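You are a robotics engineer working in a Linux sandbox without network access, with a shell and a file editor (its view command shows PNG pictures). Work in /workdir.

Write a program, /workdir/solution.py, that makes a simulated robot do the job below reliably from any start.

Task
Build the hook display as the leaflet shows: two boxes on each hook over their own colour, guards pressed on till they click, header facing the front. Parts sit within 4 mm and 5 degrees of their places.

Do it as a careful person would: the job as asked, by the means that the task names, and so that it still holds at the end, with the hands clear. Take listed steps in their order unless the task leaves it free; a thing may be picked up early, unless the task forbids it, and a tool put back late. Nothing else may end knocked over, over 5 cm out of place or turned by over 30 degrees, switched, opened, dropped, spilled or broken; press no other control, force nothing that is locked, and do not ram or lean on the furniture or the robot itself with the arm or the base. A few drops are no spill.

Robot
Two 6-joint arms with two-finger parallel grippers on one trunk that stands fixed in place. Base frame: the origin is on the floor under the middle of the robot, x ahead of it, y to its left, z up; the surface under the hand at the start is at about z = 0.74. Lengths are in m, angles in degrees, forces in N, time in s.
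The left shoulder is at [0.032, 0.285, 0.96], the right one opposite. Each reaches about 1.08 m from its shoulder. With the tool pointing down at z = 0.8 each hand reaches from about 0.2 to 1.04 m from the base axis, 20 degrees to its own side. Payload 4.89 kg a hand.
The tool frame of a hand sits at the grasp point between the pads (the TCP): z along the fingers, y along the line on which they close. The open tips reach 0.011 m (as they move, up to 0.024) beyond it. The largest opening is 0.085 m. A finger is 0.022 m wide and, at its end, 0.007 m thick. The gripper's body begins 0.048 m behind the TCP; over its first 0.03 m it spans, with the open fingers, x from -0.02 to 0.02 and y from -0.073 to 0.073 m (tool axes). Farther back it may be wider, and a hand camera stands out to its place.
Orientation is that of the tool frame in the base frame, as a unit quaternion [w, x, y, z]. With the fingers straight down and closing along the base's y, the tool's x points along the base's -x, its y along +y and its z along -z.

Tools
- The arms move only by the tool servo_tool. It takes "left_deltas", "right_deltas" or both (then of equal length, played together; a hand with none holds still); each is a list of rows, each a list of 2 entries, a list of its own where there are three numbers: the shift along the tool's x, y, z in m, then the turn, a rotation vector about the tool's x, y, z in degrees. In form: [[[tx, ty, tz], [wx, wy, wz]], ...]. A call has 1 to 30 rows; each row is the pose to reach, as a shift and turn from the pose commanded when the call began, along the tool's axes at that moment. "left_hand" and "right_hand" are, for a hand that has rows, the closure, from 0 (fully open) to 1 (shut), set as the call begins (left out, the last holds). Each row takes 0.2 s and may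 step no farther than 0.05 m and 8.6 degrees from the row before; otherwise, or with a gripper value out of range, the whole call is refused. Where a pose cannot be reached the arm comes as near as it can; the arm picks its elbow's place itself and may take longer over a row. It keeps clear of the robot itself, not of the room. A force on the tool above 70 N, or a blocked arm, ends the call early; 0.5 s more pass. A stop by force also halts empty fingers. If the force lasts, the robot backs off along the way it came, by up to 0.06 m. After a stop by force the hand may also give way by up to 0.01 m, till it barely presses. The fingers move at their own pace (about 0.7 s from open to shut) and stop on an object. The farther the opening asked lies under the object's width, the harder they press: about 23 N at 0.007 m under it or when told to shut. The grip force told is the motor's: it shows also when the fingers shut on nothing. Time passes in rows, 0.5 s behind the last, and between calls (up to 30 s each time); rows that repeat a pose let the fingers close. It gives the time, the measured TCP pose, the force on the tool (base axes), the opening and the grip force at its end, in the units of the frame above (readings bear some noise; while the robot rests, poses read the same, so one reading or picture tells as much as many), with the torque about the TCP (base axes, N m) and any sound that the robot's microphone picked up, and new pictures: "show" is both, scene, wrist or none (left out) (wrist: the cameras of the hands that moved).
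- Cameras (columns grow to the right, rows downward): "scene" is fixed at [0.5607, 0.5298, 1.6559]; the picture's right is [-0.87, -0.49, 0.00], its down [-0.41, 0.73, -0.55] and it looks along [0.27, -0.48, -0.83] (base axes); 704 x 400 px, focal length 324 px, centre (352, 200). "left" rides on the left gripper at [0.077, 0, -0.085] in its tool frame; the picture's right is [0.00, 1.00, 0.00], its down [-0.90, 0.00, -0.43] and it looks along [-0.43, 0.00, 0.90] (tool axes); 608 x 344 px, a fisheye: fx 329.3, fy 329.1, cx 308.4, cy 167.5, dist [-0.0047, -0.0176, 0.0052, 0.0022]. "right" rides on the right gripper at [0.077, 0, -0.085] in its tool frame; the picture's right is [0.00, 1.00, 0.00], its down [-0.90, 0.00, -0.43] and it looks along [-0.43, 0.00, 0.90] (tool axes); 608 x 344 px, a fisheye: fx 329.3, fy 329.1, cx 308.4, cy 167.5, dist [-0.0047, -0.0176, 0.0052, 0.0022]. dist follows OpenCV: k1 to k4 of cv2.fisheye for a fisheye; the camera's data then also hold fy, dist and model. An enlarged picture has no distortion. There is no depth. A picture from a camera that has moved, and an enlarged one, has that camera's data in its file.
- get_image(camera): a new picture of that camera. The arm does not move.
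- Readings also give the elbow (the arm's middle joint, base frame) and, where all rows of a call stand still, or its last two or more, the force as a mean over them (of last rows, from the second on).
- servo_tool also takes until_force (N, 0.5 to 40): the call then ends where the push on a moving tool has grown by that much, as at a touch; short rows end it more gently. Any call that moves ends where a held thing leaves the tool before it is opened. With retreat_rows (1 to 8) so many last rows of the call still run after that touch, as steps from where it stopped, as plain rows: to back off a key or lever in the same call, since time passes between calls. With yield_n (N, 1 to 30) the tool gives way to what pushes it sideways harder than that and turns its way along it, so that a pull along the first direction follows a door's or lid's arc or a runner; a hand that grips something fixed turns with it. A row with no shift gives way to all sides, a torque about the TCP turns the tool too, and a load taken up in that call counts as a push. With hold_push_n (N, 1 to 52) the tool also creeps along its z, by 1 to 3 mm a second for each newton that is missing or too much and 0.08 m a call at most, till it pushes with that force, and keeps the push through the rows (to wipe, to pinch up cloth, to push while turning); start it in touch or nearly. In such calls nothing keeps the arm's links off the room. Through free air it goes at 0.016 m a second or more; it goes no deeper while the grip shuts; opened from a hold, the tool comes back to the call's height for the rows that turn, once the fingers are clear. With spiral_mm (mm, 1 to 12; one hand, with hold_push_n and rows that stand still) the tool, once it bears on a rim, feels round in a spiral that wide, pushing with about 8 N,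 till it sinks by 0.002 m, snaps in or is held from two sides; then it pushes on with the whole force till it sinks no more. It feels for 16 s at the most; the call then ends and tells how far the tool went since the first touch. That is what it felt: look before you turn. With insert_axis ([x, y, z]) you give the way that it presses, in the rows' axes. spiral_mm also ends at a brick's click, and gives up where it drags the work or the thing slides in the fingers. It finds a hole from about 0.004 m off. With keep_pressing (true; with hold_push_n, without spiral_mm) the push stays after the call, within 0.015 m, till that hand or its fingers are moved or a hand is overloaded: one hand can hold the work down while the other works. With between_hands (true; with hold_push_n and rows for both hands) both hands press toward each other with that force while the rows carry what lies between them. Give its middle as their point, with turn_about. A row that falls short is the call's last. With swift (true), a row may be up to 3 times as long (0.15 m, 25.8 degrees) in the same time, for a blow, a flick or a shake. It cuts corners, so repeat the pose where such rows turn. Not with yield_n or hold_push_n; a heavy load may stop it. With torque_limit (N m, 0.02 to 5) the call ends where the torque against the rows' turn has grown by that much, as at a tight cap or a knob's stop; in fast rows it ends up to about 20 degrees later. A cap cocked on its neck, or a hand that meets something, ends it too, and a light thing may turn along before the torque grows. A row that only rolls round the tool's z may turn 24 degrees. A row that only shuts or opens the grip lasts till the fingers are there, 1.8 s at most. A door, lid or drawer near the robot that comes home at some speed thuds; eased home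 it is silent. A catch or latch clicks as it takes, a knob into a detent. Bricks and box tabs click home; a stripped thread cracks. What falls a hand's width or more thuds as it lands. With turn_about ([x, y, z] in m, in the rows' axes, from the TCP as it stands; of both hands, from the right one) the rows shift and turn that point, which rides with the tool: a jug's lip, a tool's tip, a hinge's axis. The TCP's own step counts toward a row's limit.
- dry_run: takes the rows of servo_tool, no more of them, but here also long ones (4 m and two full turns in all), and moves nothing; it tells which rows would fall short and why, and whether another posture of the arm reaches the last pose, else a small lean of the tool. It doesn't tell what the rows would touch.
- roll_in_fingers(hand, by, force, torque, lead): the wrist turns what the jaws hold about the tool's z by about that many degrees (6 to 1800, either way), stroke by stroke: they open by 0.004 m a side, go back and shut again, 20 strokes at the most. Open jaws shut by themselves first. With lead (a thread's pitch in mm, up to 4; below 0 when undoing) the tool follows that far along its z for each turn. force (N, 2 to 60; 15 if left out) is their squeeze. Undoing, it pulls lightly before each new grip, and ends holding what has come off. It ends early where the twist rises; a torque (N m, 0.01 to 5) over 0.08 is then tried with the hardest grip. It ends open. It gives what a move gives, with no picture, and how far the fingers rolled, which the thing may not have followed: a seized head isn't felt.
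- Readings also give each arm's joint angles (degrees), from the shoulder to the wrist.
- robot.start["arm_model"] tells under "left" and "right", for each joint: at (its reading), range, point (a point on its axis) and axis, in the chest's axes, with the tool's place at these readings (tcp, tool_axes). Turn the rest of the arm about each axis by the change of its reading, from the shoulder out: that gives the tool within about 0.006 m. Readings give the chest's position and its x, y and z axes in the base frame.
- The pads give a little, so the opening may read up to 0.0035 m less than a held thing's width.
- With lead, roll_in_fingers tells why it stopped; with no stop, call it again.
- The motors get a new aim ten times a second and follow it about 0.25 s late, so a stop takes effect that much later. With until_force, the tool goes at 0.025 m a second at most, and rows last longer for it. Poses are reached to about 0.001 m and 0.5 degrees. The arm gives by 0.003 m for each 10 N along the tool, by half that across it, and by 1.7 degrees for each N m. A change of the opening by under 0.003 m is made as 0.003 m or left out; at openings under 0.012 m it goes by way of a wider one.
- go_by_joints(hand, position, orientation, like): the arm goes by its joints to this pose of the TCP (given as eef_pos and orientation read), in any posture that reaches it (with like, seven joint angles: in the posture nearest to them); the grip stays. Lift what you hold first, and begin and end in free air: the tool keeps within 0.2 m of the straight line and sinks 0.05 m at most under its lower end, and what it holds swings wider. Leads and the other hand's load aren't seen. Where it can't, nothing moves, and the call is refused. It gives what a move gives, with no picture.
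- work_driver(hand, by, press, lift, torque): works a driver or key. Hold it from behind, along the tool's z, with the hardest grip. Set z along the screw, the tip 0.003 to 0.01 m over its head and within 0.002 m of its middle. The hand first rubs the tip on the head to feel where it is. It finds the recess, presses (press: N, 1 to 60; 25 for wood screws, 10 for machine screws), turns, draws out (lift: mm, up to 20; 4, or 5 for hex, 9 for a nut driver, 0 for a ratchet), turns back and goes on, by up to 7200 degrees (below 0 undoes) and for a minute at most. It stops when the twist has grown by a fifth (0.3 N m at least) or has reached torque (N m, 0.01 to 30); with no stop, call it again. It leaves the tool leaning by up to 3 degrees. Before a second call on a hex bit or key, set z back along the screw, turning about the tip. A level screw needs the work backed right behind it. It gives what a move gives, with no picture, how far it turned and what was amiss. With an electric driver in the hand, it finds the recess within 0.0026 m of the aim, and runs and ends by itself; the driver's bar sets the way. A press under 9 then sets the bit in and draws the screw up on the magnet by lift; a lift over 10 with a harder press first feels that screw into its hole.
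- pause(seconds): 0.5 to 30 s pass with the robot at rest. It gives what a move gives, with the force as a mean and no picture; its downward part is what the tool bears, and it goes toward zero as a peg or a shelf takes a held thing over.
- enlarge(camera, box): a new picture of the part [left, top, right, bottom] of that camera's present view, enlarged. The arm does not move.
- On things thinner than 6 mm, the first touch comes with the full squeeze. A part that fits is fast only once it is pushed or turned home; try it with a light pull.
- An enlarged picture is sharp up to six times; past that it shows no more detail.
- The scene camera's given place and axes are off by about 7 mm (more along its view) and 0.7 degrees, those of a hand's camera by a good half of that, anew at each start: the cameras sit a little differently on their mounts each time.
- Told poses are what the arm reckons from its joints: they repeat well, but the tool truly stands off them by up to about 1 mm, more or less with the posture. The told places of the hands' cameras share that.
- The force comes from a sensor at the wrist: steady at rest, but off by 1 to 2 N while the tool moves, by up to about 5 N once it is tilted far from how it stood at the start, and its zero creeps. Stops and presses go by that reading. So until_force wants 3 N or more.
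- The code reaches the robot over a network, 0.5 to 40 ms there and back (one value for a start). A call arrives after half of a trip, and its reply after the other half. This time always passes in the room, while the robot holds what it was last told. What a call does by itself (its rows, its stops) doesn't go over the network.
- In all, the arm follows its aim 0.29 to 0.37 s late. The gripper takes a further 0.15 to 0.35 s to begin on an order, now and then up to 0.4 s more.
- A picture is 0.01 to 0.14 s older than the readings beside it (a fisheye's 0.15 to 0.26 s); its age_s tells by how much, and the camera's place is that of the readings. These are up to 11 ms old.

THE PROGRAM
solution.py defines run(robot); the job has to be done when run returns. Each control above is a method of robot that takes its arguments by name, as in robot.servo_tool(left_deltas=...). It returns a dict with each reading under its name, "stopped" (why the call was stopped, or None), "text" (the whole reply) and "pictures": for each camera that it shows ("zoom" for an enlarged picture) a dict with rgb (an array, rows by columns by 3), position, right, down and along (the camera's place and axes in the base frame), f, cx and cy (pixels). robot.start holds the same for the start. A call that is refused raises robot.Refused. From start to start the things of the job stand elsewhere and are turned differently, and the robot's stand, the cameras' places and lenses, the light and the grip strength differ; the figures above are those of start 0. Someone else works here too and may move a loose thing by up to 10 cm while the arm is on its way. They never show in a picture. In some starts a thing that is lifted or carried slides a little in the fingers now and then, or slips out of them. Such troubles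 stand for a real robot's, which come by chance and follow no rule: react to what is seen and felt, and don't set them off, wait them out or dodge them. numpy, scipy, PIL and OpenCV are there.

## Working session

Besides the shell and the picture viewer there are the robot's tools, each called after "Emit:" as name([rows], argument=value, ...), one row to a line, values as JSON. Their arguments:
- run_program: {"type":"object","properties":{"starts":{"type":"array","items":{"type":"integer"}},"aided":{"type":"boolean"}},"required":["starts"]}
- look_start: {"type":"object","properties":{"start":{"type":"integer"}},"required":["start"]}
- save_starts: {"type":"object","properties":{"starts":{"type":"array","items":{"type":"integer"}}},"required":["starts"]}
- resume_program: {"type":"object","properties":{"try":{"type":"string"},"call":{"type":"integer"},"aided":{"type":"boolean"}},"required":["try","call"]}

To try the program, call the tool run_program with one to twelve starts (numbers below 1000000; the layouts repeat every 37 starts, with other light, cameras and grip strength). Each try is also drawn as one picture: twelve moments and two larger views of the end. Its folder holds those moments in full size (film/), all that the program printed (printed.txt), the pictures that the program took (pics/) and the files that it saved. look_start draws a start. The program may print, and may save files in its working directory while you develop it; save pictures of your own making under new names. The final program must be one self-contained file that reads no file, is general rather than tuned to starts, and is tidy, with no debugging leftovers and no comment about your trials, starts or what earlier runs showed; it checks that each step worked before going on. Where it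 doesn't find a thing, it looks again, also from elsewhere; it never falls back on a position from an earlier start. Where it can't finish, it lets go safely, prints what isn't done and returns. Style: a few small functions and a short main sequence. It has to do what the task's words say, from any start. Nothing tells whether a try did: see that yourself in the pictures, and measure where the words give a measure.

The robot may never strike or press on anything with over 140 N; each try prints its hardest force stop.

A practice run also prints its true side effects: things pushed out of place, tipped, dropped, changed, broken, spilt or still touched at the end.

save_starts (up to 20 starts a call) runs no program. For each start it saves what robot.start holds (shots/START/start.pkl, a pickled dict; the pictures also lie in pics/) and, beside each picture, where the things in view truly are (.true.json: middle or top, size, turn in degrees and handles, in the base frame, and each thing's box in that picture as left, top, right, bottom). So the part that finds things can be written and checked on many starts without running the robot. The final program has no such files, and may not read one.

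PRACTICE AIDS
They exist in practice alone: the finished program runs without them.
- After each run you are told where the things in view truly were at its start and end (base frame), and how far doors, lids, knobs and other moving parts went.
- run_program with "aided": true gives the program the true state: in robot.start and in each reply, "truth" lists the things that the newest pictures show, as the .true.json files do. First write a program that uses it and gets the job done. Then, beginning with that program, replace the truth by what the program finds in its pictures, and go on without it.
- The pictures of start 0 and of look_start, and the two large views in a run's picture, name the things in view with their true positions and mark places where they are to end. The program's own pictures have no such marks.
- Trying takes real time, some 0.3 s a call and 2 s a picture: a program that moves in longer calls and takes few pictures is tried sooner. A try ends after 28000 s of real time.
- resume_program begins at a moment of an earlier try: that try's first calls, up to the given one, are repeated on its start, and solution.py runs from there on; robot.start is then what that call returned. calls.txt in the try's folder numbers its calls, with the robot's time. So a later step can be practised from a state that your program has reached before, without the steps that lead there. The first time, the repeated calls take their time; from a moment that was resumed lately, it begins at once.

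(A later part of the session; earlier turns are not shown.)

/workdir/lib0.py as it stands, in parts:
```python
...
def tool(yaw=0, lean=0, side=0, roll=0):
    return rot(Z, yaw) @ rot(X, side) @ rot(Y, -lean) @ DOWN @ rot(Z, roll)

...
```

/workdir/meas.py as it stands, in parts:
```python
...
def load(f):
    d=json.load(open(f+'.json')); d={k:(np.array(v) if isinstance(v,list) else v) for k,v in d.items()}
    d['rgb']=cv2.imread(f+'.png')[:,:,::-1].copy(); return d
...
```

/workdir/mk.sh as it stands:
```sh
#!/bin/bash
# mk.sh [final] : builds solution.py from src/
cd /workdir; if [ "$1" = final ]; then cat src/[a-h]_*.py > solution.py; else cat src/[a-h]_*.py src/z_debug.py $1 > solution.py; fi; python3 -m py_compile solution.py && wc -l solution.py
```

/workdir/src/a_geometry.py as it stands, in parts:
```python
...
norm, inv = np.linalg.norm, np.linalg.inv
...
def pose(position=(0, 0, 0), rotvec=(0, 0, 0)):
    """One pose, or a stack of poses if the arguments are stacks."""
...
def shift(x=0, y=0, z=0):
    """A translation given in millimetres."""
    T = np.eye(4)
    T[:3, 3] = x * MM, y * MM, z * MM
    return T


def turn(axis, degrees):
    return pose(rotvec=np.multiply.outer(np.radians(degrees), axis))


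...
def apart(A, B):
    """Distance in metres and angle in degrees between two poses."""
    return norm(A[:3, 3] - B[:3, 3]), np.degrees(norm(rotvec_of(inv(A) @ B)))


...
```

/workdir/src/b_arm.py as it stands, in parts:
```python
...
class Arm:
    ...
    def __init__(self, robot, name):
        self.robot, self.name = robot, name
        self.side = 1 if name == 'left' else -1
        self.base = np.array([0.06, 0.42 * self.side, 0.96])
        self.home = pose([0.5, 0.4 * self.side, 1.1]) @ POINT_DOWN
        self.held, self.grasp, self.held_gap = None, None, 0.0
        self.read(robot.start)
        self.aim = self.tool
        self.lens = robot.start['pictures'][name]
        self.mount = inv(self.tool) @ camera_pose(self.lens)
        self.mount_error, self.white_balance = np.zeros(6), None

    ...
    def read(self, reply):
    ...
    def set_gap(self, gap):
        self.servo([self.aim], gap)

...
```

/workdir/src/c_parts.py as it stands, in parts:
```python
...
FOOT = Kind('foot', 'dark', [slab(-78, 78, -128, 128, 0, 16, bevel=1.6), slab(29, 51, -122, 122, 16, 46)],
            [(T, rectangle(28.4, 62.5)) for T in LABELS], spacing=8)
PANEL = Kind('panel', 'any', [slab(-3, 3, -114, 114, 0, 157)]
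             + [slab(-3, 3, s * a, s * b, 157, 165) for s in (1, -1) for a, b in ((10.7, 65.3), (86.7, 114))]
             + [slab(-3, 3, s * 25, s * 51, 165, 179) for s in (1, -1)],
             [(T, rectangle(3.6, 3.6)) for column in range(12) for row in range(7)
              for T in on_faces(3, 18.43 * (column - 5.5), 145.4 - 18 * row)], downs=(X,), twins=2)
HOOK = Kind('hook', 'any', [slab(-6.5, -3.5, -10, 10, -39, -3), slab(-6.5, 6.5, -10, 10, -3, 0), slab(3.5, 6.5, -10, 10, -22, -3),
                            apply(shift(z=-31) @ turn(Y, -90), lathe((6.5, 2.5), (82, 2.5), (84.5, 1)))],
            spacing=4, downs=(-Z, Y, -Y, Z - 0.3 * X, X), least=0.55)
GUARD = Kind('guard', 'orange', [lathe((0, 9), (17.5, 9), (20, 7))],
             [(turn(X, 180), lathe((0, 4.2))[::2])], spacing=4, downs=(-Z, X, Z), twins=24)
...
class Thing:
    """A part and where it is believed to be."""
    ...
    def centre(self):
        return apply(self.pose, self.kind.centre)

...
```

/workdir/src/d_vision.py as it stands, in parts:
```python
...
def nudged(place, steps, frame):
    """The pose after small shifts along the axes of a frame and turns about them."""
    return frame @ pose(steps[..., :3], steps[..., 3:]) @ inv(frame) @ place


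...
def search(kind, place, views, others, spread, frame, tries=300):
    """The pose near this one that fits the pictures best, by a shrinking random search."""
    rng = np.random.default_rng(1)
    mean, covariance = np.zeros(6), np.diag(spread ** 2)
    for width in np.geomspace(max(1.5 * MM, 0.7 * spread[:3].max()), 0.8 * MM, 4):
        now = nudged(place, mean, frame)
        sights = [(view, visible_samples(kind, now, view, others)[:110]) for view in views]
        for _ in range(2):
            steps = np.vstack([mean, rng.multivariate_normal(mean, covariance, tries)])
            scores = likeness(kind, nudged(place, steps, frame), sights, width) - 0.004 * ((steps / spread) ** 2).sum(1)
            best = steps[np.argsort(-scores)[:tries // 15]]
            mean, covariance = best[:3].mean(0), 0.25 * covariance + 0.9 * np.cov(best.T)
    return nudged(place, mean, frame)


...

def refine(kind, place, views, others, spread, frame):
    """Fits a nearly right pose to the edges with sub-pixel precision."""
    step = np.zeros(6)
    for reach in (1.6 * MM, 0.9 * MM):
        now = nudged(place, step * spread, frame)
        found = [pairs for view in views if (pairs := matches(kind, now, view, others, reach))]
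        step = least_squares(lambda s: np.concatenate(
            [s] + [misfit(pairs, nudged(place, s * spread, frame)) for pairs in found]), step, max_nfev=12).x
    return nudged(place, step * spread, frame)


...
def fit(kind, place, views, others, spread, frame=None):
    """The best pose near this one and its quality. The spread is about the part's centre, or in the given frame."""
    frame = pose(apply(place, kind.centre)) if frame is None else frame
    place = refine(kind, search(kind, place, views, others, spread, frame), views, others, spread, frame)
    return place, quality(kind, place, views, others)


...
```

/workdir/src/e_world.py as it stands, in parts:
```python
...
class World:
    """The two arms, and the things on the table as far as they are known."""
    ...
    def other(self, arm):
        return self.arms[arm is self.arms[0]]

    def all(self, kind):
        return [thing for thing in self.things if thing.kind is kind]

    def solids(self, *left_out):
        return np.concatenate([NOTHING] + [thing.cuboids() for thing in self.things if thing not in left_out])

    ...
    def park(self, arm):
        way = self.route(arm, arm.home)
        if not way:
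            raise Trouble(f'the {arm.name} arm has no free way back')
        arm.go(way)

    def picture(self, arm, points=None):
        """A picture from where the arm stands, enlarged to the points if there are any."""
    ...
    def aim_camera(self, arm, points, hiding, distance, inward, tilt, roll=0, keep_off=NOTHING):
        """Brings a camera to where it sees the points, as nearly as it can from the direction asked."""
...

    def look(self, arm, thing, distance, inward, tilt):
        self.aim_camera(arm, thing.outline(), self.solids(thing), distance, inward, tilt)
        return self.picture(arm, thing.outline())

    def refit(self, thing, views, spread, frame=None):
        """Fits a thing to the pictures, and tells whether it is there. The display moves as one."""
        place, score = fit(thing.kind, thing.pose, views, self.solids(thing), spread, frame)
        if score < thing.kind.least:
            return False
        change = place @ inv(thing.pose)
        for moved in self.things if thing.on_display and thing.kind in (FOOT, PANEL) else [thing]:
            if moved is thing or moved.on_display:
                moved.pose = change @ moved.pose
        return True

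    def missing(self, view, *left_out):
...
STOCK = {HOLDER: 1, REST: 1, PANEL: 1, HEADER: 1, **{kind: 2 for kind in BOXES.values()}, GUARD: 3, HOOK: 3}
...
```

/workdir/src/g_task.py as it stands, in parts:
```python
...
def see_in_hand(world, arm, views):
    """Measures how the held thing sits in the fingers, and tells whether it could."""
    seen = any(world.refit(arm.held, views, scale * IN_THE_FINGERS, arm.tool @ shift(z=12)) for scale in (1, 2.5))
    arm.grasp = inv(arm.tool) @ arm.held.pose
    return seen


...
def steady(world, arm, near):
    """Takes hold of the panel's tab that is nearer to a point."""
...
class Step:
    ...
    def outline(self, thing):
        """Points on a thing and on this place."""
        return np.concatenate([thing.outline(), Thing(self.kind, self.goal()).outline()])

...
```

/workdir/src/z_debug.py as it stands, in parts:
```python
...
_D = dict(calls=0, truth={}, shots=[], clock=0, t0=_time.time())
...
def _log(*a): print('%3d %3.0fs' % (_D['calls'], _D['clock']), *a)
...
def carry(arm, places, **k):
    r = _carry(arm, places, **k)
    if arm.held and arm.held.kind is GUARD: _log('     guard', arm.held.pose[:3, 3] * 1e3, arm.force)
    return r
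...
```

```bash
cd /workdir && cat > restore.py <<'E'

def restore(robot, folder, no, start):
    """World as it was at picture `no` of an earlier try."""
    shot = [s for s in pickle.load(open(f'/workdir/runs/{folder}/shots.pkl', 'rb')) if s['no'] == no][0]
    now = robot.r.pause(seconds=0.5)
    first = pickle.load(open(f'/workdir/shots/{start}/start.pkl', 'rb'))
    robot.start = first
    w = World(robot)
    kinds = {k.name: k for k in list(STOCK) + [FOOT]}
    w.furniture, w.table = shot['furniture'], shot['table']
    shots = pickle.load(open(f'/workdir/runs/{folder}/shots.pkl', 'rb'))
    for a in w.arms:
        a.read(now); a.aim = a.tool; a.mount_error = shot['errors'][a.name]
        a.white_balance = [s for s in shots if s['arm'] == a.name][0]['balance']
    for name, T, on, held in shot['things']:
        t = Thing(kinds[name], T); t.on_display = on; w.things.append(t)
        if held:
            a = min(w.arms, key=lambda a: norm(a.tool[:3, 3] - t.centre()))
            a.held, a.grasp, a.held_gap = t, inv(a.tool) @ T, a.gap
    _D['calls'] = no
    return w
def _boxes(tag):
    T = _D.get('last') or []
    _log(tag, ' '.join('%s%d' % (t['name'][:2], round(t['centre'][0] * 1e3)) for t in sorted(T, key=lambda t: (t['name'], t['centre'][0])) if 'box' in t['name']),
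         [(t['name'][-5:], t['centre'], t['yaw'], t['tilt']) for t in T if t['name'] in ('peg panel', 'display foot')])
E
cat > exp.py <<'E'
def _run(robot):
    w = restore(robot, '015_start1', 239, 1)
    L, R = w.arms
    panel = w.all(PANEL)[0]
    hook = max(w.all(HOOK), key=lambda t: t.pose[1, 3])
    def pic(tag):
        robot.get_image(camera='scene'); _boxes(tag)
    views = [w.picture(a, np.concatenate([R.held.outline(), hook.outline()])) for a in w.arms]
    see_in_hand(w, R, views)
    goal = hook.pose @ shift(-73, 0, -31) @ turn(Y, -90)
    twin = min(GUARD.twins, key=lambda t: apart(goal @ t, R.held.pose)[1])
    hover = goal @ shift(z=24) @ twin
    pic('start')
    carry(R, [hover]); carry(R, [hover @ shift(z=-17)], step=0.004); pic('started')
    hold = steady(w, L, hover[:3, 3]); _boxes('nopic'); pic('steadied'); print(L.force, L.gap)
    robot.pause(seconds=3); pic('waited')
    for depth in range(21, 38, 2):
        carry(R, [hover @ shift(z=-depth)], step=0.004); pic('depth %d' % depth); print(L.force)
        if 'snap' in R.heard: break
    robot.pause(seconds=3); pic('waited')
    carry(R, [R.held.pose], step=0.004); pic('relaxed')
    robot.pause(seconds=3); pic('waited')
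    L.set_gap(0.037); pic('helper open')
    robot.pause(seconds=3); pic('waited')
    R.held = None; R.set_gap(0.029); pic('open')
    robot.pause(seconds=3); pic('waited')
E
cat restore.py exp.py > /tmp/o.py && ./mk.sh /tmp/o.py
```

```text
1476 solution.py
```

Emit:
resume_program(try="015_start1", call=239, aided=true)

```text
start 1: the program ran to its end; ended at 503 s after 38 calls; force stops 0; side effects: none; picture: runs/016_start1/film.png
truly, at the start (base frame, m): peg panel middle [1.012, -0.428, 0.835], turned -103.0 degrees; header sign middle [1.042, 0.027, 0.768], turned -66.0 degrees; display hook middle [0.878, -0.357, 0.779], turned -90.0 degrees; lens wipes box middle [0.726, 0.152, 0.787], turned -90.0 degrees; lens wipes box middle [0.797, 0.193, 0.787], turned -78.0 degrees; display hook middle [0.878, -0.407, 0.779], turned -90.0 degrees; shoe wipes box middle [0.875, 0.315, 0.787], turned -94.0 degrees; shoe wipes box middle [0.904, 0.082, 0.787], turned -118.0 degrees; display hook middle [0.878, -0.457, 0.779], turned -90.0 degrees; stain wipes box middle [0.74, 0.079, 0.787], turned -101.0 degrees; stain wipes box middle [0.945, 0.191, 0.787], turned -119.0 degrees; tip guard middle [0.685, -0.274, 0.75], turned -61.0 degrees; tip guard middle [0.731, -0.288, 0.75], turned 106.0 degrees; tip guard middle [0.784, -0.332, 0.75], turned -80.0 degrees; hook rest middle [0.906, -0.407, 0.768], turned -90.0 degrees; display foot middle [0.845, -0.1, 0.763], turned -90.0 degrees
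truly, at the end (base frame, m): peg panel middle [0.884, -0.1, 0.845], turned -90.0 degrees; header sign middle [1.042, 0.027, 0.768], turned -66.0 degrees; display hook middle [0.845, -0.024, 0.895], turned -90.0 degrees; lens wipes box middle [0.815, -0.024, 0.846], turned -90.0 degrees; lens wipes box middle [0.838, -0.024, 0.847], turned -90.0 degrees; display hook middle [0.845, -0.1, 0.895], turned -90.0 degrees; shoe wipes box middle [0.833, -0.1, 0.847], turned -90.0 degrees; shoe wipes box middle [0.855, -0.1, 0.847], turned -90.0 degrees; display hook middle [0.845, -0.176, 0.895], turned -90.0 degrees; stain wipes box middle [0.83, -0.176, 0.847], turned -90.0 degrees; stain wipes box middle [0.854, -0.176, 0.847], turned -90.0 degrees; tip guard middle [0.801, -0.024, 0.883], turned -91.0 degrees; tip guard middle [0.731, -0.288, 0.75], turned 106.0 degrees; tip guard middle [0.784, -0.332, 0.75], turned -80.0 degrees; display foot middle [0.845, -0.1, 0.763], turned -90.0 degrees; hook display leaflet middle [1.227, -0.005, 0.873], turned -89.0 degrees
ed le833 le857 sh833 sh855 st833 st857 [('panel', [0.884, -0.1, 0.845], -90.0, 1), (' foot', [0.845, -0.1, 0.763], -90.0, 0)]
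251 478s nopic le830 le854 sh833 sh855 st833 st857 [('panel', [0.884, -0.1, 0.845], -90.0, 1), (' foot', [0.845, -0.1, 0.763], -90.0, 0)]
252 478s steadied le830 le854 sh833 sh855 st833 st857 [('panel', [0.884, -0.1, 0.845], -90.0, 1), (' foot', [0.845, -0.1, 0.763], -90.0, 0)]
[0.1 2.2 1.5] 0.0259
254 481s waited le828 le851 sh833 sh855 st833 st857 [('panel', [0.884, -0.1, 0.845], -90.0, 1), (' foot', [0.845, -0.1, 0.763], -90.0, 0)]
255 482s      guard [807.6 -23.6 883.3] [ 1.3 -3.4 -1.4]
256 482s depth 21 le827 le850 sh833 sh855 st833 st857 [('panel', [0.884, -0.1, 0.845], -90.0, 1), (' foot', [0.845, -0.1, 0.763], -90.0, 0)]
[0.1 2.2 1.5]
257 483s      guard [810.  -22.7 883.4] [ 0.6 -3.8 -1.7]
258 483s depth 23 le826 le849 sh833 sh855 st833 st857 [('panel', [0.884, -0.1, 0.845], -90.0, 1), (' foot', [0.845, -0.1, 0.763], -90.0, 0)]
[0.1 2.2 1.5]
259 484s      guard [810.4 -22.8 883.4] [-2.1 -4.  -1.5]
260 484s depth 25 le825 le849 sh833 sh855 st833 st858 [('panel', [0.884, -0.1, 0.845], -90.0, 1), (' foot', [0.845, -0.1, 0.763], -90.0, 0)]
[0.1 2.2 1.5]
261 485s    heard:  snap
261 485s      guard [811.8 -22.7 884.3] [-5.  -3.9 -1. ]
262 485s depth 27 le825 le848 sh833 sh855 st834 st858 [('panel', [0.885, -0.1, 0.845], -90.0, 0), (' foot', [0.845, -0.1, 0.763], -90.0, 0)]
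[0.1 2.2 1.5]
264 489s waited le822 le845 sh834 sh856 st834 st858 [('panel', [0.885, -0.1, 0.845], -90.0, 0), (' foot', [0.845, -0.1, 0.763], -90.0, 0)]
265 490s      guard [811.8 -22.7 884.2] [-4.  -4.1 -1.4]
266 490s relaxed le821 le844 sh833 sh855 st834 st858 [('panel', [0.884, -0.1, 0.845], -90.0, 0), (' foot', [0.845, -0.1, 0.763], -90.0, 0)]
268 493s waited le819 le842 sh833 sh855 st834 st858 [('panel', [0.884, -0.1, 0.845], -90.0, 0), (' foot', [0.845, -0.1, 0.763], -90.0, 0)]
270 495s helper open le819 le842 sh834 sh856 st834 st858 [('panel', [0.885, -0.1, 0.845], -90.0, 0), (' foot', [0.845, -0.1, 0.763], -90.0, 0)]
272 498s waited le817 le840 sh834 sh856 st832 st856 [('panel', [0.885, -0.1, 0.845], -90.0, 0), (' foot', [0.845, -0.1, 0.763], -90.0, 0)]
274 499s open le815 le838 sh833 sh855 st830 st854 [('panel', [0.884, -0.1, 0.845], -90.0, 1), (' foot', [0.845, -0.1, 0.763], -90.0, 0)]
276 503s waited le815 le838 sh833 sh855 st830 st854 [('panel', [0.884, -0.1, 0.845], -90.0, 1), (' foot', [0.845, -0.1, 0.763], -90.0, 0)]
276 503s END, real time 570
```

```bash
cd /workdir; cut -c1-140 runs/016_start1/printed.txt | head -20; grep -c . runs/016_start1/calls.txt; sed -n 240,256p runs/016_start1/calls.txt
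```

```text
241   0s    refit guard [240, 241] q 0.52 ok moved [0.5 0.7 2.4] [-1.3 -0.2 -0.7] truth-err [-0.5  0.8  0.6] tilt 91
242   0s start le833 le857 sh833 sh855 st833 st857 [('panel', [0.884, -0.1, 0.845], -90.0, 1), (' foot', [0.845, -0.1, 0.763], -90.0, 0)]
243 464s      guard [786.7 -23.2 882.9] [ 1.6 -3.7 -1.5]
244 466s      guard [804.1 -22.6 883.4] [ 1.7 -3.6 -1. ]
245 466s started le833 le857 sh833 sh855 st833 st857 [('panel', [0.884, -0.1, 0.845], -90.0, 1), (' foot', [0.845, -0.1, 0.763], -90.0, 0)]
251 478s nopic le830 le854 sh833 sh855 st833 st857 [('panel', [0.884, -0.1, 0.845], -90.0, 1), (' foot', [0.845, -0.1, 0.763], -90.0, 0)]
252 478s steadied le830 le854 sh833 sh855 st833 st857 [('panel', [0.884, -0.1, 0.845], -90.0, 1), (' foot', [0.845, -0.1, 0.763], -90.0, 0)]
[0.1 2.2 1.5] 0.0259
254 481s waited le828 le851 sh833 sh855 st833 st857 [('panel', [0.884, -0.1, 0.845], -90.0, 1), (' foot', [0.845, -0.1, 0.763], -90.0, 0)]
255 482s      guard [807.6 -23.6 883.3] [ 1.3 -3.4 -1.4]
256 482s depth 21 le827 le850 sh833 sh855 st833 st857 [('panel', [0.884, -0.1, 0.845], -90.0, 1), (' foot', [0.845, -0.1, 0.763], -90.0, 0)]
[0.1 2.2 1.5]
257 483s      guard [810.  -22.7 883.4] [ 0.6 -3.8 -1.7]
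258 483s depth 23 le826 le849 sh833 sh855 st833 st857 [('panel', [0.884, -0.1, 0.845], -90.0, 1), (' foot', [0.845, -0.1, 0.763], -90.0, 0)]
[0.1 2.2 1.5]
259 484s      guard [810.4 -22.8 883.4] [-2.1 -4.  -1.5]
260 484s depth 25 le825 le849 sh833 sh855 st833 st858 [('panel', [0.884, -0.1, 0.845], -90.0, 1), (' foot', [0.845, -0.1, 0.763], -90.0, 0)]
[0.1 2.2 1.5]
261 485s    heard:  snap
261 485s      guard [811.8 -22.7 884.3] [-5.  -3.9 -1. ]
277
240 462.3 s pause
241 462.3 s enlarge
242 462.6 s enlarge
243 463.0 s get_image
244 464.0 s servo_tool
245 465.8 s servo_tool
246 465.8 s get_image
247 469.9 s servo_tool
248 471.3 s servo_tool
249 472.5 s servo_tool
250 475.3 s servo_tool
251 476.4 s servo_tool
252 477.6 s servo_tool
253 477.6 s get_image
254 481.1 s pause
255 481.1 s get_image
256 482.2 s servo_tool
```

```bash
cd /workdir && grep -n -i "left the tool\|thud" runs/*/printed.txt | cut -c1-220 | head -20; for r in 008_start10 008_start12 008_start18 009_start0 009_start1 009_start10 009_start12 009_start18 009_start2 009_start3 009_start5 014_start16; do echo "== $r: $(wc -l < runs/$r/calls.txt) calls; $(tail -1 runs/$r/calls.txt)"; done; cat fake.py | head -80; cat dev.py
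```

```text
runs/008_start10/printed.txt:1:STOP stopped in row 6 (right hand): the held thing left the tool; the commanded pose is now the measured one
runs/009_start2/printed.txt:6:STOP stopped in row 4 (left hand): the held thing left the tool; the commanded pose is now the measured one
runs/009_start2/printed.txt:26:STOP stopped in row 5 (left hand): the held thing left the tool; the commanded pose is now the measured one
== 008_start10: 71 calls; 71 98.8 s get_image
== 008_start12: 71 calls; 71 102.8 s get_image
== 008_start18: 71 calls; 71 105.4 s get_image
== 009_start0: 102 calls; 102 149.2 s servo_tool
== 009_start1: 102 calls; 102 145.8 s servo_tool
== 009_start10: 102 calls; 102 148.0 s servo_tool
== 009_start12: 102 calls; 102 155.8 s servo_tool
== 009_start18: 102 calls; 102 157.8 s servo_tool
== 009_start2: 93 calls; 93 138.9 s servo_tool
== 009_start3: 102 calls; 102 151.2 s servo_tool
== 009_start5: 102 calls; 102 151.1 s servo_tool
== 014_start16:  calls; 
# kinematic stand-in for the robot: checks planning and routing offline
exec(open('/workdir/plan_dev.py').read())
def truth_world(s, R):
    w=World(R); T={}
    for c in ('scene','left','right'):
        for t in json.load(open(f'/workdir/shots/{s}/pics/000_{c}.true.json'))['things']: T[(t['name'],tuple(t['centre']))]=t
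    import os
    if os.path.exists(f'/workdir/runs/013_start{s}'):
        for t in load_views(f'/workdir/runs/013_start{s}')[2]: T[(t['name'],tuple(t['centre']))]=t
    for t in T.values():
        k=KINDS.get(KN.get(t['name'],t['name']))
        if k is None or k in (HOOK,LEAFLET): continue
        P=pose(t['centre'])@turn(Z,t['yaw']+90)@pose(-k.centre)
        if any(norm(o.pose[:3,3]-P[:3,3])<0.01 for o in w.all(k)): continue
        w.things.append(Thing(k,P))
    if not w.all(FOOT) or not w.all(PANEL) or not w.all(REST): return None,None
    foot=w.all(FOOT)[0]; foot.on_display=True; w.table=pose(foot.pose[:3,3])
    w.things+=[Thing(HOOK,w.all(REST)[0].pose@S) for S in SEATS[HOOK][1]]
    if not w.all(HOLDER): w.things.append(Thing(HOLDER,w.all(PANEL)[0].pose@shift(z=-6)))
    x=max([0.24]+[corners(h.cuboids())[:,0].max()-w.table[0,3]+0.03 for h in w.all(HEADER)])
    w.furniture=np.concatenate([w.table@TABLE_WALL_SHELVES,[w.table@shift(x*1e3,150,0)@turn(Y,30)@LEAFLET_STAND]])
    return w,foot
class Fake:
    def __init__(s,start): s.start=start; s.state=dict(start); s.calls=0; s.rows=0; s.w=None; s.width={}
    def servo_tool(s,**o):
        n='left' if 'left_deltas' in o else 'right'; arm=[a for a in s.w.arms if a.name==n][0]; D=np.array(o[n+'_deltas']); s.calls+=1; s.rows+=len(D)
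        P=arm.aim@pose(D[:,0],np.radians(D[:,1])); prev=arm.aim
        for T in P:
            d,a=apart(prev,T); assert d<0.05 and a<8.6,(d,a); prev=T
            if arm.joints(T) is None: print('   !! unreachable row')
        s.state[n+'_eef_pos']=P[-1][:3,3]; s.state[n+'_orientation']=np.roll(Rotation.from_matrix(P[-1][:3,:3]).as_quat(),1)
        if n+'_hand' in o: s.state[n+'_finger_gap']=(1-o[n+'_hand'])*WIDEST
        return dict(s.state,stopped=None,text='heard: snap')
class FV:
    told=np.eye(4)
def stub():
    global close_on,refine,press_home
    World.picture=lambda *a: FV(); World.refit=lambda *a,**k: True; World.missing=lambda *a: []
    refine=lambda k,p,*a: p
    def close_on(arm,kind,grip): arm.set_gap(grip.width)
stub()
_pick=pick_up
def pick_up(world,plan,*a):
    i=[g is plan.grip for g in GRIPS[plan.thing.kind]].index(True); LOG.append('%s %s g%d c%.1f'%(plan.thing.kind.name[:3],plan.arm.name[0],i,plan.cost)); _pick(world,plan,*a)
_sd=set_down
def set_down(world,plan,place,*a): LOG.append('(DOWN)'); _sd(world,plan,place,*a)
_park=World.park
def park(s,arm): _park(s,arm)
World.park=park
if __name__=='__main__':
  for s in eval(sys.argv[1]):
    R=Fake(pickle.load(open(f'/workdir/shots/{s}/start.pkl','rb'))); w,foot=truth_world(s,R); LOG=[]; t0=time.time()
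    if w is None: print(s,'incomplete'); continue
    R.w=w
    if len(sys.argv)>2:
        for h in w.all(HEADER): h.pose=h.pose@turn(Z,180)
    try:
        for arm in w.arms: _park(w,arm)
        for stage in leaflet_stages(foot,('teal','yellow','red')):
            for _ in range(6):
                steps=[st for st in stage if not st.done(w) and any(not t.on_display for t in w.all(st.kind))]
                if steps: work_on(w,steps)
        for arm in w.arms: _park(w,arm)
    except Trouble as e: LOG.append('TROUBLE '+str(e))
    print(s,'%.0fs'%(time.time()-t0),R.calls,R.rows,'; '.join(LOG),flush=True)
import pickle, glob, json, time, sys
for f in sorted(glob.glob('/workdir/src/[a-h]_*.py')): exec(compile(open(f).read(), f, 'exec'))
np.set_printoptions(precision=2, suppress=True, linewidth=170)
class FakeArm:
    def __init__(s, name): s.name=name; s.mount_error=np.zeros(6); s.white_balance=None
NONE=np.zeros((0,4,4))
def load_views(d):
    arms={n:FakeArm(n) for n in ('left','right')}; V=[]; truth={}
    for p in pickle.load(open(d+'/views.pkl','rb')):
        v=View(p,arms[p['arm']],p['bodies']); v.rgb=p['rgb']; V.append(v)
    s=int(d.split('start')[-1])%37
    for c in ('scene','left','right'):
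        for t in json.load(open(f'/workdir/shots/{s}/pics/000_{c}.true.json'))['things']: truth[(t['name'],tuple(t['centre']))]=t
    for p in pickle.load(open(d+'/views.pkl','rb')):
        for t in p['truth'] or []: truth[(t['name'],tuple(t['centre']))]=t
    return list(arms.values()),V,list(truth.values())
def draw(view, things, others=NONE, scale=1, crop=None):
    im=cv2.resize(view.rgb,None,fx=scale,fy=scale,interpolation=cv2.INTER_CUBIC)
    for t in things:
        oth=np.concatenate([others]+[o.cuboids() for o in things if o is not t])
        s=visible_samples(t.kind,t.pose,view,oth)
        if not len(s): continue
        for e in (0,):
            a=view.project(apply(t.pose,t.kind.points[s]-0.0008*t.kind.tangents[s]))[0]; b=view.project(apply(t.pose,t.kind.points[s]+0.0008*t.kind.tangents[s]))[0]
            for p,q in zip(a,b): cv2.line(im,tuple((((p+.5)*scale-.5)*16).astype(int).tolist()),tuple((((q+.5)*scale-.5)*16).astype(int).tolist()),(255,0,255),1,cv2.LINE_AA,4)
    if crop is not None:
        c=(view.project(crop[0][None])[0][0]*scale).astype(int); h=crop[1]
        im=np.pad(im,((2000,2000),(2000,2000),(0,0)))[c[1]+2000-h:c[1]+2000+h,c[0]+2000-h:c[0]+2000+h]
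    return im
def sheet(ims,cols,out='/workdir/v/m.png',scale=1):
    ims=list(ims)
    while len(ims)%cols: ims.append(np.zeros_like(ims[0]))
    m=np.vstack([np.hstack(ims[i:i+cols]) for i in range(0,len(ims),cols)])
    cv2.imwrite(out,cv2.resize(m,None,fx=scale,fy=scale,interpolation=cv2.INTER_AREA)[:,:,::-1])
def edge_stats(items, reach=0.002):
    """items: (kind, pose, view, others). Median outward offset in mm per edge line, split by silhouette or crease."""
    out={}
    for kind,place,v,oth in items:
        m=matches(kind,place,v,oth,reach)
        if m is None: continue
        _,pts,pix,w=m; uv,sc=v.project(apply(place,pts)); eye=apply(inv(place),v.camera()[:3,3])
        for p,a,b,ww,s in zip(pts,pix,uv,w,sc):
            i=np.argmin(norm(kind.points-p,axis=1)); t=kind.tangents[i]; n=kind.normals[i]; ax=np.argmax(abs(t))
            d=n.sum(0) if kind.part[i]>=0 else abs(np.cross(t,n[0]))
            o=v.project(apply(place,(p+1e-3*unit(d))[None]))[0][0]-b; g=o@unit(ww)*s*1e3
            if abs(g)<0.5: continue
            sil=((eye-p)@n[0]>0)!=((eye-p)@n[1]>0)
            key=(kind.name,int(kind.part[i]),tuple('-' if k==ax else '%g'%round(p[k]*1e3,1) for k in range(3)),'sil' if sil else 'in')
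            out.setdefault(key,[]).append((a-b)@unit(ww)*s*1e3/g)
    return out
def show_stats(out,least=40):
    print('; '.join('%d %s %s: %.2f±%.2f'%(k[1],','.join(k[2]),k[3],np.median(v),np.subtract(*np.percentile(v,[75,25]))/1.35) for k,v in sorted(out.items()) if len(v)>=least))
NAMES={'teal box':'lens wipes box','yellow box':'shoe wipes box','red box':'stain wipes box','panel':'peg panel','hook':'display hook','guard':'tip guard','header':'header sign','foot':'display foot'}
def err(kind,place,truth):
    c=apply(place,kind.centre); T=[t for t in truth if t['name']==NAMES.get(kind.name,kind.name)]
    if not T: return '?'
    t=min(T,key=lambda t:norm(c-t['centre'])); e=place[:3,:3].T@(c-t['centre'])*1e3 if kind.name!='guard' else (c-t['centre'])*1e3
    per=360/len(kind.twins); a=(np.degrees(np.arctan2(place[1,0],place[0,0]))-90-t['yaw']+per/2)%per-per/2
    return '(%.1f,%.1f,%.1f,%.0f°)'%(*e,a if per>20 else 0)bash: runs/014_start16/calls.txt: No such file or directory
tail: cannot open 'runs/014_start16/calls.txt' for reading: No such file or directory
```

```bash
cd /workdir && cut -c1-220 runs/008_start10/printed.txt | head -8; echo; cut -c1-220 runs/009_start2/printed.txt | head -30; ls runs/009_start2/film runs/009_start2/pics | head -30; ls runs/014_start16
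```

```text
STOP stopped in row 6 (right hand): the held thing left the tool; the commanded pose is now the measured one
panel [ 0.      0.0003 -0.013 ] 0.0
hook [ 0.0008 -0.0001 -0.0052] 0.0045
guard right p [ 0.7648 -0.0999  0.8835] f [-0.9 -0.9  1.5] t [0.08 0.22 0.01] gap 0.0177 gf 28.9 q [20.9, 64.8, 0.0, 90.8, 245.5, 110.9, -0.2]
STOP stopped in row 1 (left hand): the force on the tool passed its limit at 74 N (the readings are from after the stop) (hand on the other arm); the commanded pose is now the measured one
down left p [ 0.7936 -0.01    0.8286] f [-0.5  1.6  0.9] t [-0.24 -0.07 -0.02] gap 0.0 gf 0.1 q [27.5, 58.5, 0.0, 52.5, 116.3, 112.5, 22.1]
press left p [0.8058 0.0083 0.7869] f [0.  0.9 0.6] t [-0.16 -0.02  0.01] gap 0.0 gf 0.1 q [26.7, 61.9, 0.0, 52.9, 120.2, 114.6, 21.2]
(['stops so far: 1, the hardest at 74 N'], ['stops so far'])

0 7.1 22.3
  mv 8.6 [ 0. -1.  0.] 1 -86.0 0.0487 22.8
  mv 10.2 [ 0. -1.  0.] 1 -86.0 0.0487 22.5
1 22.1 18.0
  grip 22.1 [ 0. -1. -1.] 0 -86.0 0.0487 18.0
STOP stopped in row 4 (left hand): the held thing left the tool; the commanded pose is now the measured one
  mv 23.4 [   8.  -12. -110.] 0 -95.0 0.0407 0.0
2 30.1 22.0
  mv 31.6 [-0. -1. -1.] 1 -95.0 0.0487 22.6
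3 45.0 18.6
  mv 46.4 [ 1. -2. -0.] 0 -95.0 0.0487 19.0
  mv 47.8 [ 2. -1. -0.] 0 -96.0 0.0487 18.4
  mv 49.3 [ 1. -1. -0.] 0 -95.0 0.0487 18.7
  mv 50.7 [ 2. -1. -0.] 0 -95.0 0.0487 18.0
4 59.6 18.4
  mv 61.0 [-1. -1. -0.] 1 -96.0 0.0487 18.1
  mv 62.4 [-1. -1. -0.] 1 -96.0 0.0487 18.5
5 74.2 18.1
6 89.1 22.9
  mv 90.5 [ 0. -1. -0.] 1 -95.0 0.0487 23.1
  mv 92.2 [ 1. -1.  0.] 1 -95.0 0.0487 22.7
  mv 95.2 [ 1. -1.  0.] 1 -95.0 0.0487 22.3
7 104.1 18.4
  mv 107.2 [ 1. -1. -1.] 0 -95.0 0.0487 18.2
8 119.1 18.8
STOP stopped in row 5 (left hand): the held thing left the tool; the commanded pose is now the measured one
  mv 122.0 [  -1.  -50. -110.] 1 -95.0 0.0424 0.0
9 128.4 22.3
  grip 128.4 [ 0. -2. -1.] 0 -95.0 0.0487 22.3
  mv 131.5 [ 0. -1. -0.] 1 -95.0 0.0487 21.9
runs/009_start2/film:
00_0s.png
01_10s.png
02_22s.png
03_39s.png
04_51s.png
05_62s.png
06_74s.png
07_86s.png
08_98s.png
09_117s.png
10_132s.png
11_139s.png

runs/009_start2/pics:
000_left.json
000_left.png
000_right.json
000_right.png
000_scene.json
000_scene.png
002_left.json
002_left.png
film
film.png
pics
printed.txt
solution.py
views.pkl
```

View /workdir/runs/009_start2/film.png

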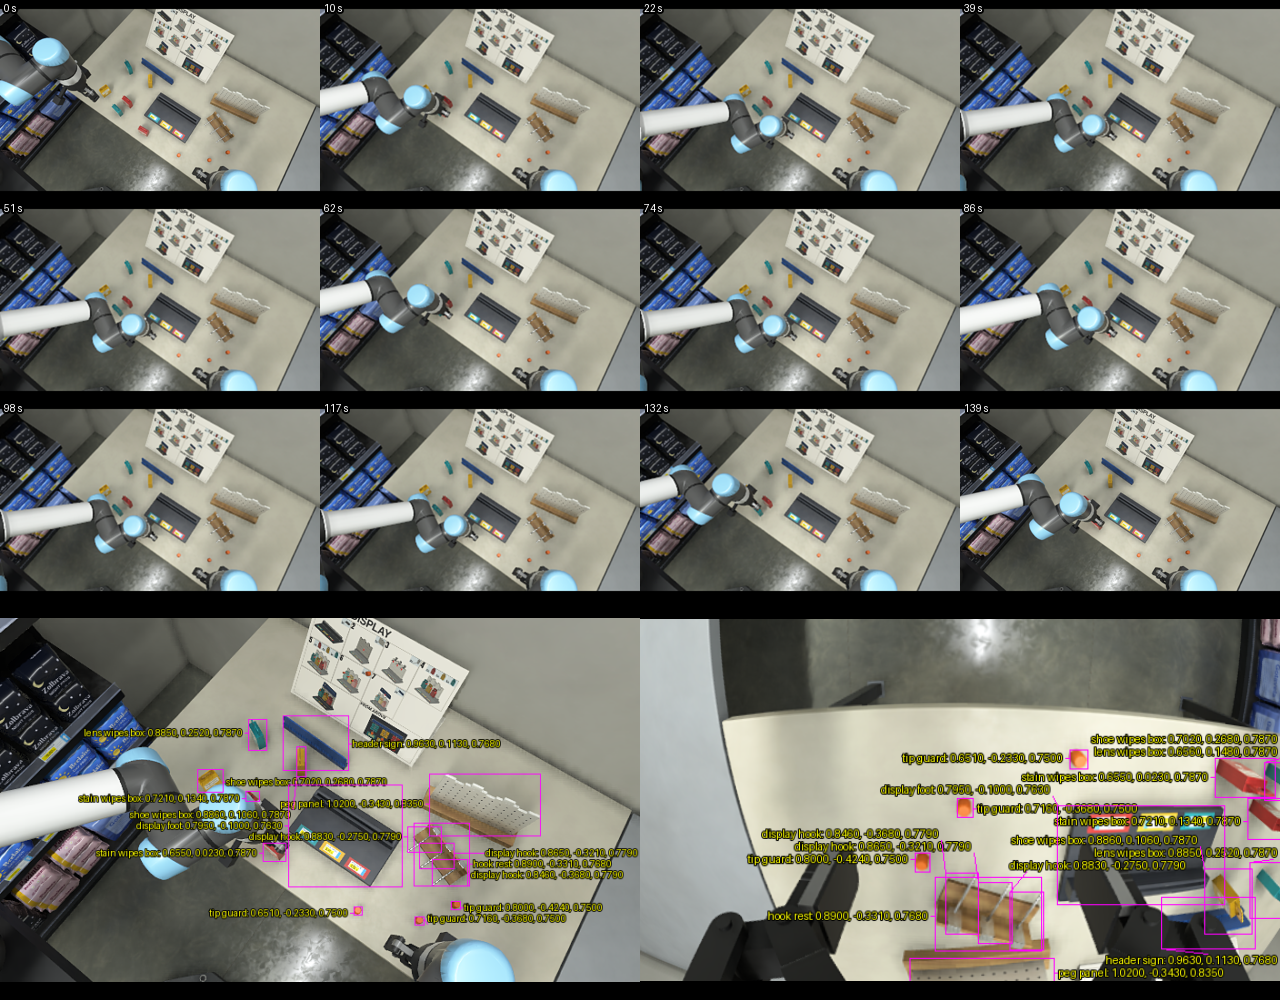

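```bash
cd /workdir && grep "refit" runs/015_start1/printed.txt | grep -v "\[[0-9]*\] q" | sed 's/ok moved//; s/truth-err/E/' | cut -c1-140 | awk 'NR<=12 || NR>=36'
```

```text
 49 132s    refit foot [48, 49] q 0.84  [-0.1  0.6 -0.4] [ 0.  -0.   0.1] E [-0.1  0.8 -0.4] tilt 0
 49 132s    refit panel [48, 49] q 0.97  [-1.4  0.5 -0.6] [-0.1  0.1  0.2] E [-0.6  1.1  0.4] tilt 1
 55 140s    refit foot [54, 55] q 0.85  [-0.1 -0.   0.1] [-0.  -0.2 -0. ] E [-0.2  0.8 -0.2] tilt 0
 55 140s    refit panel [54, 55] q 0.96  [0.4 0.2 0.6] [ 0.1 -0.  -0. ] E [-0.  1.  1.] tilt 0
 69 169s    refit panel [68, 69] q 0.95  [ 0.3 -1.1  0.2] [-0.1  0.1  0. ] E [ 0.3 -0.2  1.2] tilt 0
 69 169s    refit hook [68, 69] q 0.87  [ 0.3 -1.  -0.5] [-0.2  0.4 -0.3] E [ 1.1 -1.4  0.1] tilt 90
 75 177s    refit panel [74, 75] q 0.91  [-0.8 -0.2  0.1] [ 0.  -0.4 -0.1] E [ 0.5 -0.3  0.3] tilt 0
 75 177s    refit hook [74, 75] q 0.89  [ 0.6  0.5 -1. ] [ 0.1 -0.5  0.4] E [ 0.7 -0.8 -0.1] tilt 91
 88 199s    refit panel [87, 88] q 0.93  [0.1 0.1 0.3] [-0.  -0.3  0. ] E [ 0.6 -0.2  0.5] tilt 0
 88 199s    refit hook [87, 88] q 0.82  [ 0.1 -1.3 -0.7] [ 0.4  0.2 -0.3] E [ 0.5 -0.5 -0. ] tilt 91
 94 208s    refit panel [93, 94] q 0.86  [-0.3  0.2  0.3] [ 0.1 -0.2  0. ] E [ 0.3 -0.1  0.8] tilt 1
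 94 208s    refit hook [93, 94] q 0.89  [ 0.9  0.5 -1. ] [ 0.1 -0.3 -0. ] E [ 0.3 -0.6  1.1] tilt 92
206 400s    refit yellow box [205, 206] q 0.78  [-0.  -0.   0.2] [-0.1 -0.6  0.1] E [-0.1  0.2 -0.9] tilt 2
218 419s    refit panel [217, 218] q 0.92  [ 0.3  1.3 -0.2] [-0.  0.  0.] E [0.  2.  0.9] tilt 1
218 419s    refit red box [217, 218] q 0.75  [-1.8  0.9  0.2] [-0.1 -0.4 -1.6] E [ 0.2  1.5 -0. ] tilt 1
224 427s    refit panel [223, 224] q 0.86  [-0.4 -1.1  0.3] [-0.   0.1  0.1] E [-0.4  0.9  1.2] tilt 1
224 427s    refit red box [223, 224] q 0.73  [-0.   0.1  0.9] [ 0.  -0.5 -0.2] E [-0.1  0.3 -0.1] tilt 2
239 461s    refit panel [238, 239] q 0.72  [ 0.4 -1.  -0.2] [ 0.3 -0.1 -0.1] E [ 0.  -0.1  1. ] tilt 1
239 461s    refit guard [238, 239] q 0.62  [ 0.7 -0.8  2.3] [-1.   0.4  1.1] E [-0.3 -0.6  0.5] tilt 91
261 491s    refit panel [260, 261] q 0.86  [ 0.1 -0.5  1. ] [-0.2 -0.2 -0.1] E [ 0.1 -0.7  2. ] tilt 1
261 491s    refit guard [260, 261] q 0.64  [0.2 0.5 0.2] [ 1.7 -1.2 -0.6] E [ 0.4 -0.1  1.3] tilt 92
275 519s    refit panel [274, 275] q 0.80  [ 0.2  0.5 -0.3] [0.5 0.4 0.1] E [ 0.3 -0.1  1.7] tilt 1
275 519s    refit guard [274, 275] q 0.54  [ 0.6 -0.4  0.7] [-0.9  0.6 -0.2] E [ 0.1 -0.1  0.3] tilt 91
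296 549s    refit panel [295, 296] q 0.83  [-0.   0.3  0.3] [-0.3 -0.2  0. ] E [0.3 0.2 2. ] tilt 1
296 549s    refit guard [295, 296] q 0.83  [-0.1  0.3 -0.7] [ 0.5  0.8 -0.1] E [0.7 0.7 0.5] tilt 92
310 574s    refit panel [309, 310] q 0.78  [ 0.8 -0.2  1. ] [-0.2 -0.3  0.1] E [ 1.1 -0.1  3. ] tilt 1
310 574s    refit guard [309, 310] q 0.55  [ 0.6  0.6 -0.5] [-0.4 -1.2 -0.3] E [ 0.3  0.1 -0. ] tilt 92
331 604s    refit panel [330, 331] q 0.78  [-1.5  0.3 -0.2] [ 0.3 -0.  -0. ] E [-0.4  0.2  2.8] tilt 1
331 604s    refit guard [330, 331] q 0.93  [ 0.5  0.3 -0.1] [ 1.  -0.4 -1. ] E [0.4 0.3 1.8] tilt 92
346 634s    refit panel [345, 346] q 0.94  [ 0.4 -0.3 -0.1] [0. 0. 0.] E [-0.1 -0.1  2.8] tilt 1
346 634s    refit header [345, 346] q 0.71  [-0.4 -0.1 -0.8] [-0.6  0.9 -0. ] E [ 0.1  1.6 -0.2] tilt 1
352 642s    refit panel [351, 352] q 0.87  [1.6 1.6 0.1] [-0.1  0.4 -0.2] E [1.6 1.4 2.8] tilt 1
352 642s    refit header [351, 352] q 0.69  [-0.7 -2.8 -0.5] [-1.  -0.2 -0.3] E [ 0.8 -1.1  1.8] tilt 1
```

```bash
cd /workdir && cp -r src src_015 && python3 - <<'E'
import re
def sub(path, old, new, count=1):
    s=open(path).read(); assert s.count(old)>=1,(path,old); open(path,'w').write(s.replace(old,new,count))
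V='src/d_vision.py'
sub(V,'''    """The pose near this one that fits the pictures best, by a shrinking random search."""''','''    """The step from this pose that fits the pictures best, by a shrinking random search."""''')
sub(V,'''0.25 * covariance + 0.9 * np.cov(best.T)
    return nudged(place, mean, frame)''','''0.25 * covariance + 0.9 * np.cov(best.T)
    return mean''')
sub(V,'''def refine(kind, place, views, others, spread, frame):
    """Fits a nearly right pose to the edges with sub-pixel precision."""
    step = np.zeros(6)
''','''def refine(kind, place, views, others, spread, frame, step=0.0):
    """Fits a pose to the edges with sub-pixel precision, starting with a step that makes it nearly right."""
    step = step / spread
''')
sub(V,'''    place = refine(kind, search(kind, place, views, others, spread, frame), views, others, spread, frame)''',
'''    place = refine(kind, place, views, others, spread, frame, search(kind, place, views, others, spread, frame))''')
B='src/b_arm.py'
sub(B,'''        self.held, self.grasp, self.held_gap = None, None, 0.0
''','''        self.grip = self.held = self.grasp = self.held_gap = self.taken_from = None
''')
E_='src/e_world.py'
sub(E_,'''    def look(self, arm, thing, distance, inward, tilt):
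        self.aim_camera(arm, thing.outline(), self.solids(thing), distance, inward, tilt)
        return self.picture(arm, thing.outline())

    def refit(self, thing, views, spread, frame=None):
        """Fits a thing to the pictures, and tells whether it is there. The display moves as one."""
        place, score = fit(thing.kind, thing.pose, views, self.solids(thing), spread, frame)
        if score < thing.kind.least:
            return False
        change = place @ inv(thing.pose)
        for moved in self.things if thing.on_display and thing.kind in (FOOT, PANEL) else [thing]:
            if moved is thing or moved.on_display:
                moved.pose = change @ moved.pose
        return True
''','''    def look_round(self, points, distance, directions):
        """Pictures of the points from each hand in turn."""
        views = []
        for arm in self.arms[::-1]:
            self.park(self.other(arm))
            for direction in directions:
                self.aim_camera(arm, points, self.solids(), distance, *direction)
                views.append(self.picture(arm, points))
        return views

    def relocate(self, thing, place):
        """Notes a thing's new pose. What is built on the foot or the panel moves with it."""
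        if thing.on_display and thing.kind in (FOOT, PANEL):
            for rider in self.things:
                if rider.on_display and rider is not thing and rider.kind is not FOOT:
                    rider.pose = place @ inv(thing.pose) @ rider.pose
        thing.pose = place

    def refit(self, thing, views, spread, frame=None):
        """Fits a thing to the pictures, and tells whether it is there."""
        place, score = fit(thing.kind, thing.pose, views, self.solids(thing), spread, frame)
        if score > thing.kind.least:
            self.relocate(thing, place)
        return score > thing.kind.least

    def lacks(self, kind):
        """How many parts of a kind are not accounted for."""
        return STOCK[kind] - len(self.all(kind))
''')
E
grep -n "STOCK\[kind\]\|count" src/e_world.py
```

```text
126:        """How many parts of a kind are not accounted for."""
127:        return STOCK[kind] - len(self.all(kind))
189:        if not taken and len(world.all(kind)) < STOCK[kind] and world.refit(thing, views, IN_A_SEAT, thing.centred()):
211:    """Searches the table for whatever is not accounted for."""
213:    for kind, count in STOCK.items():
216:        if len(world.all(kind)) < count:
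217:            found = find(kind, spots, views, world.solids(), count - len(world.all(kind)))
263:        if all(len(world.all(kind)) == count for kind, count in STOCK.items()):
```

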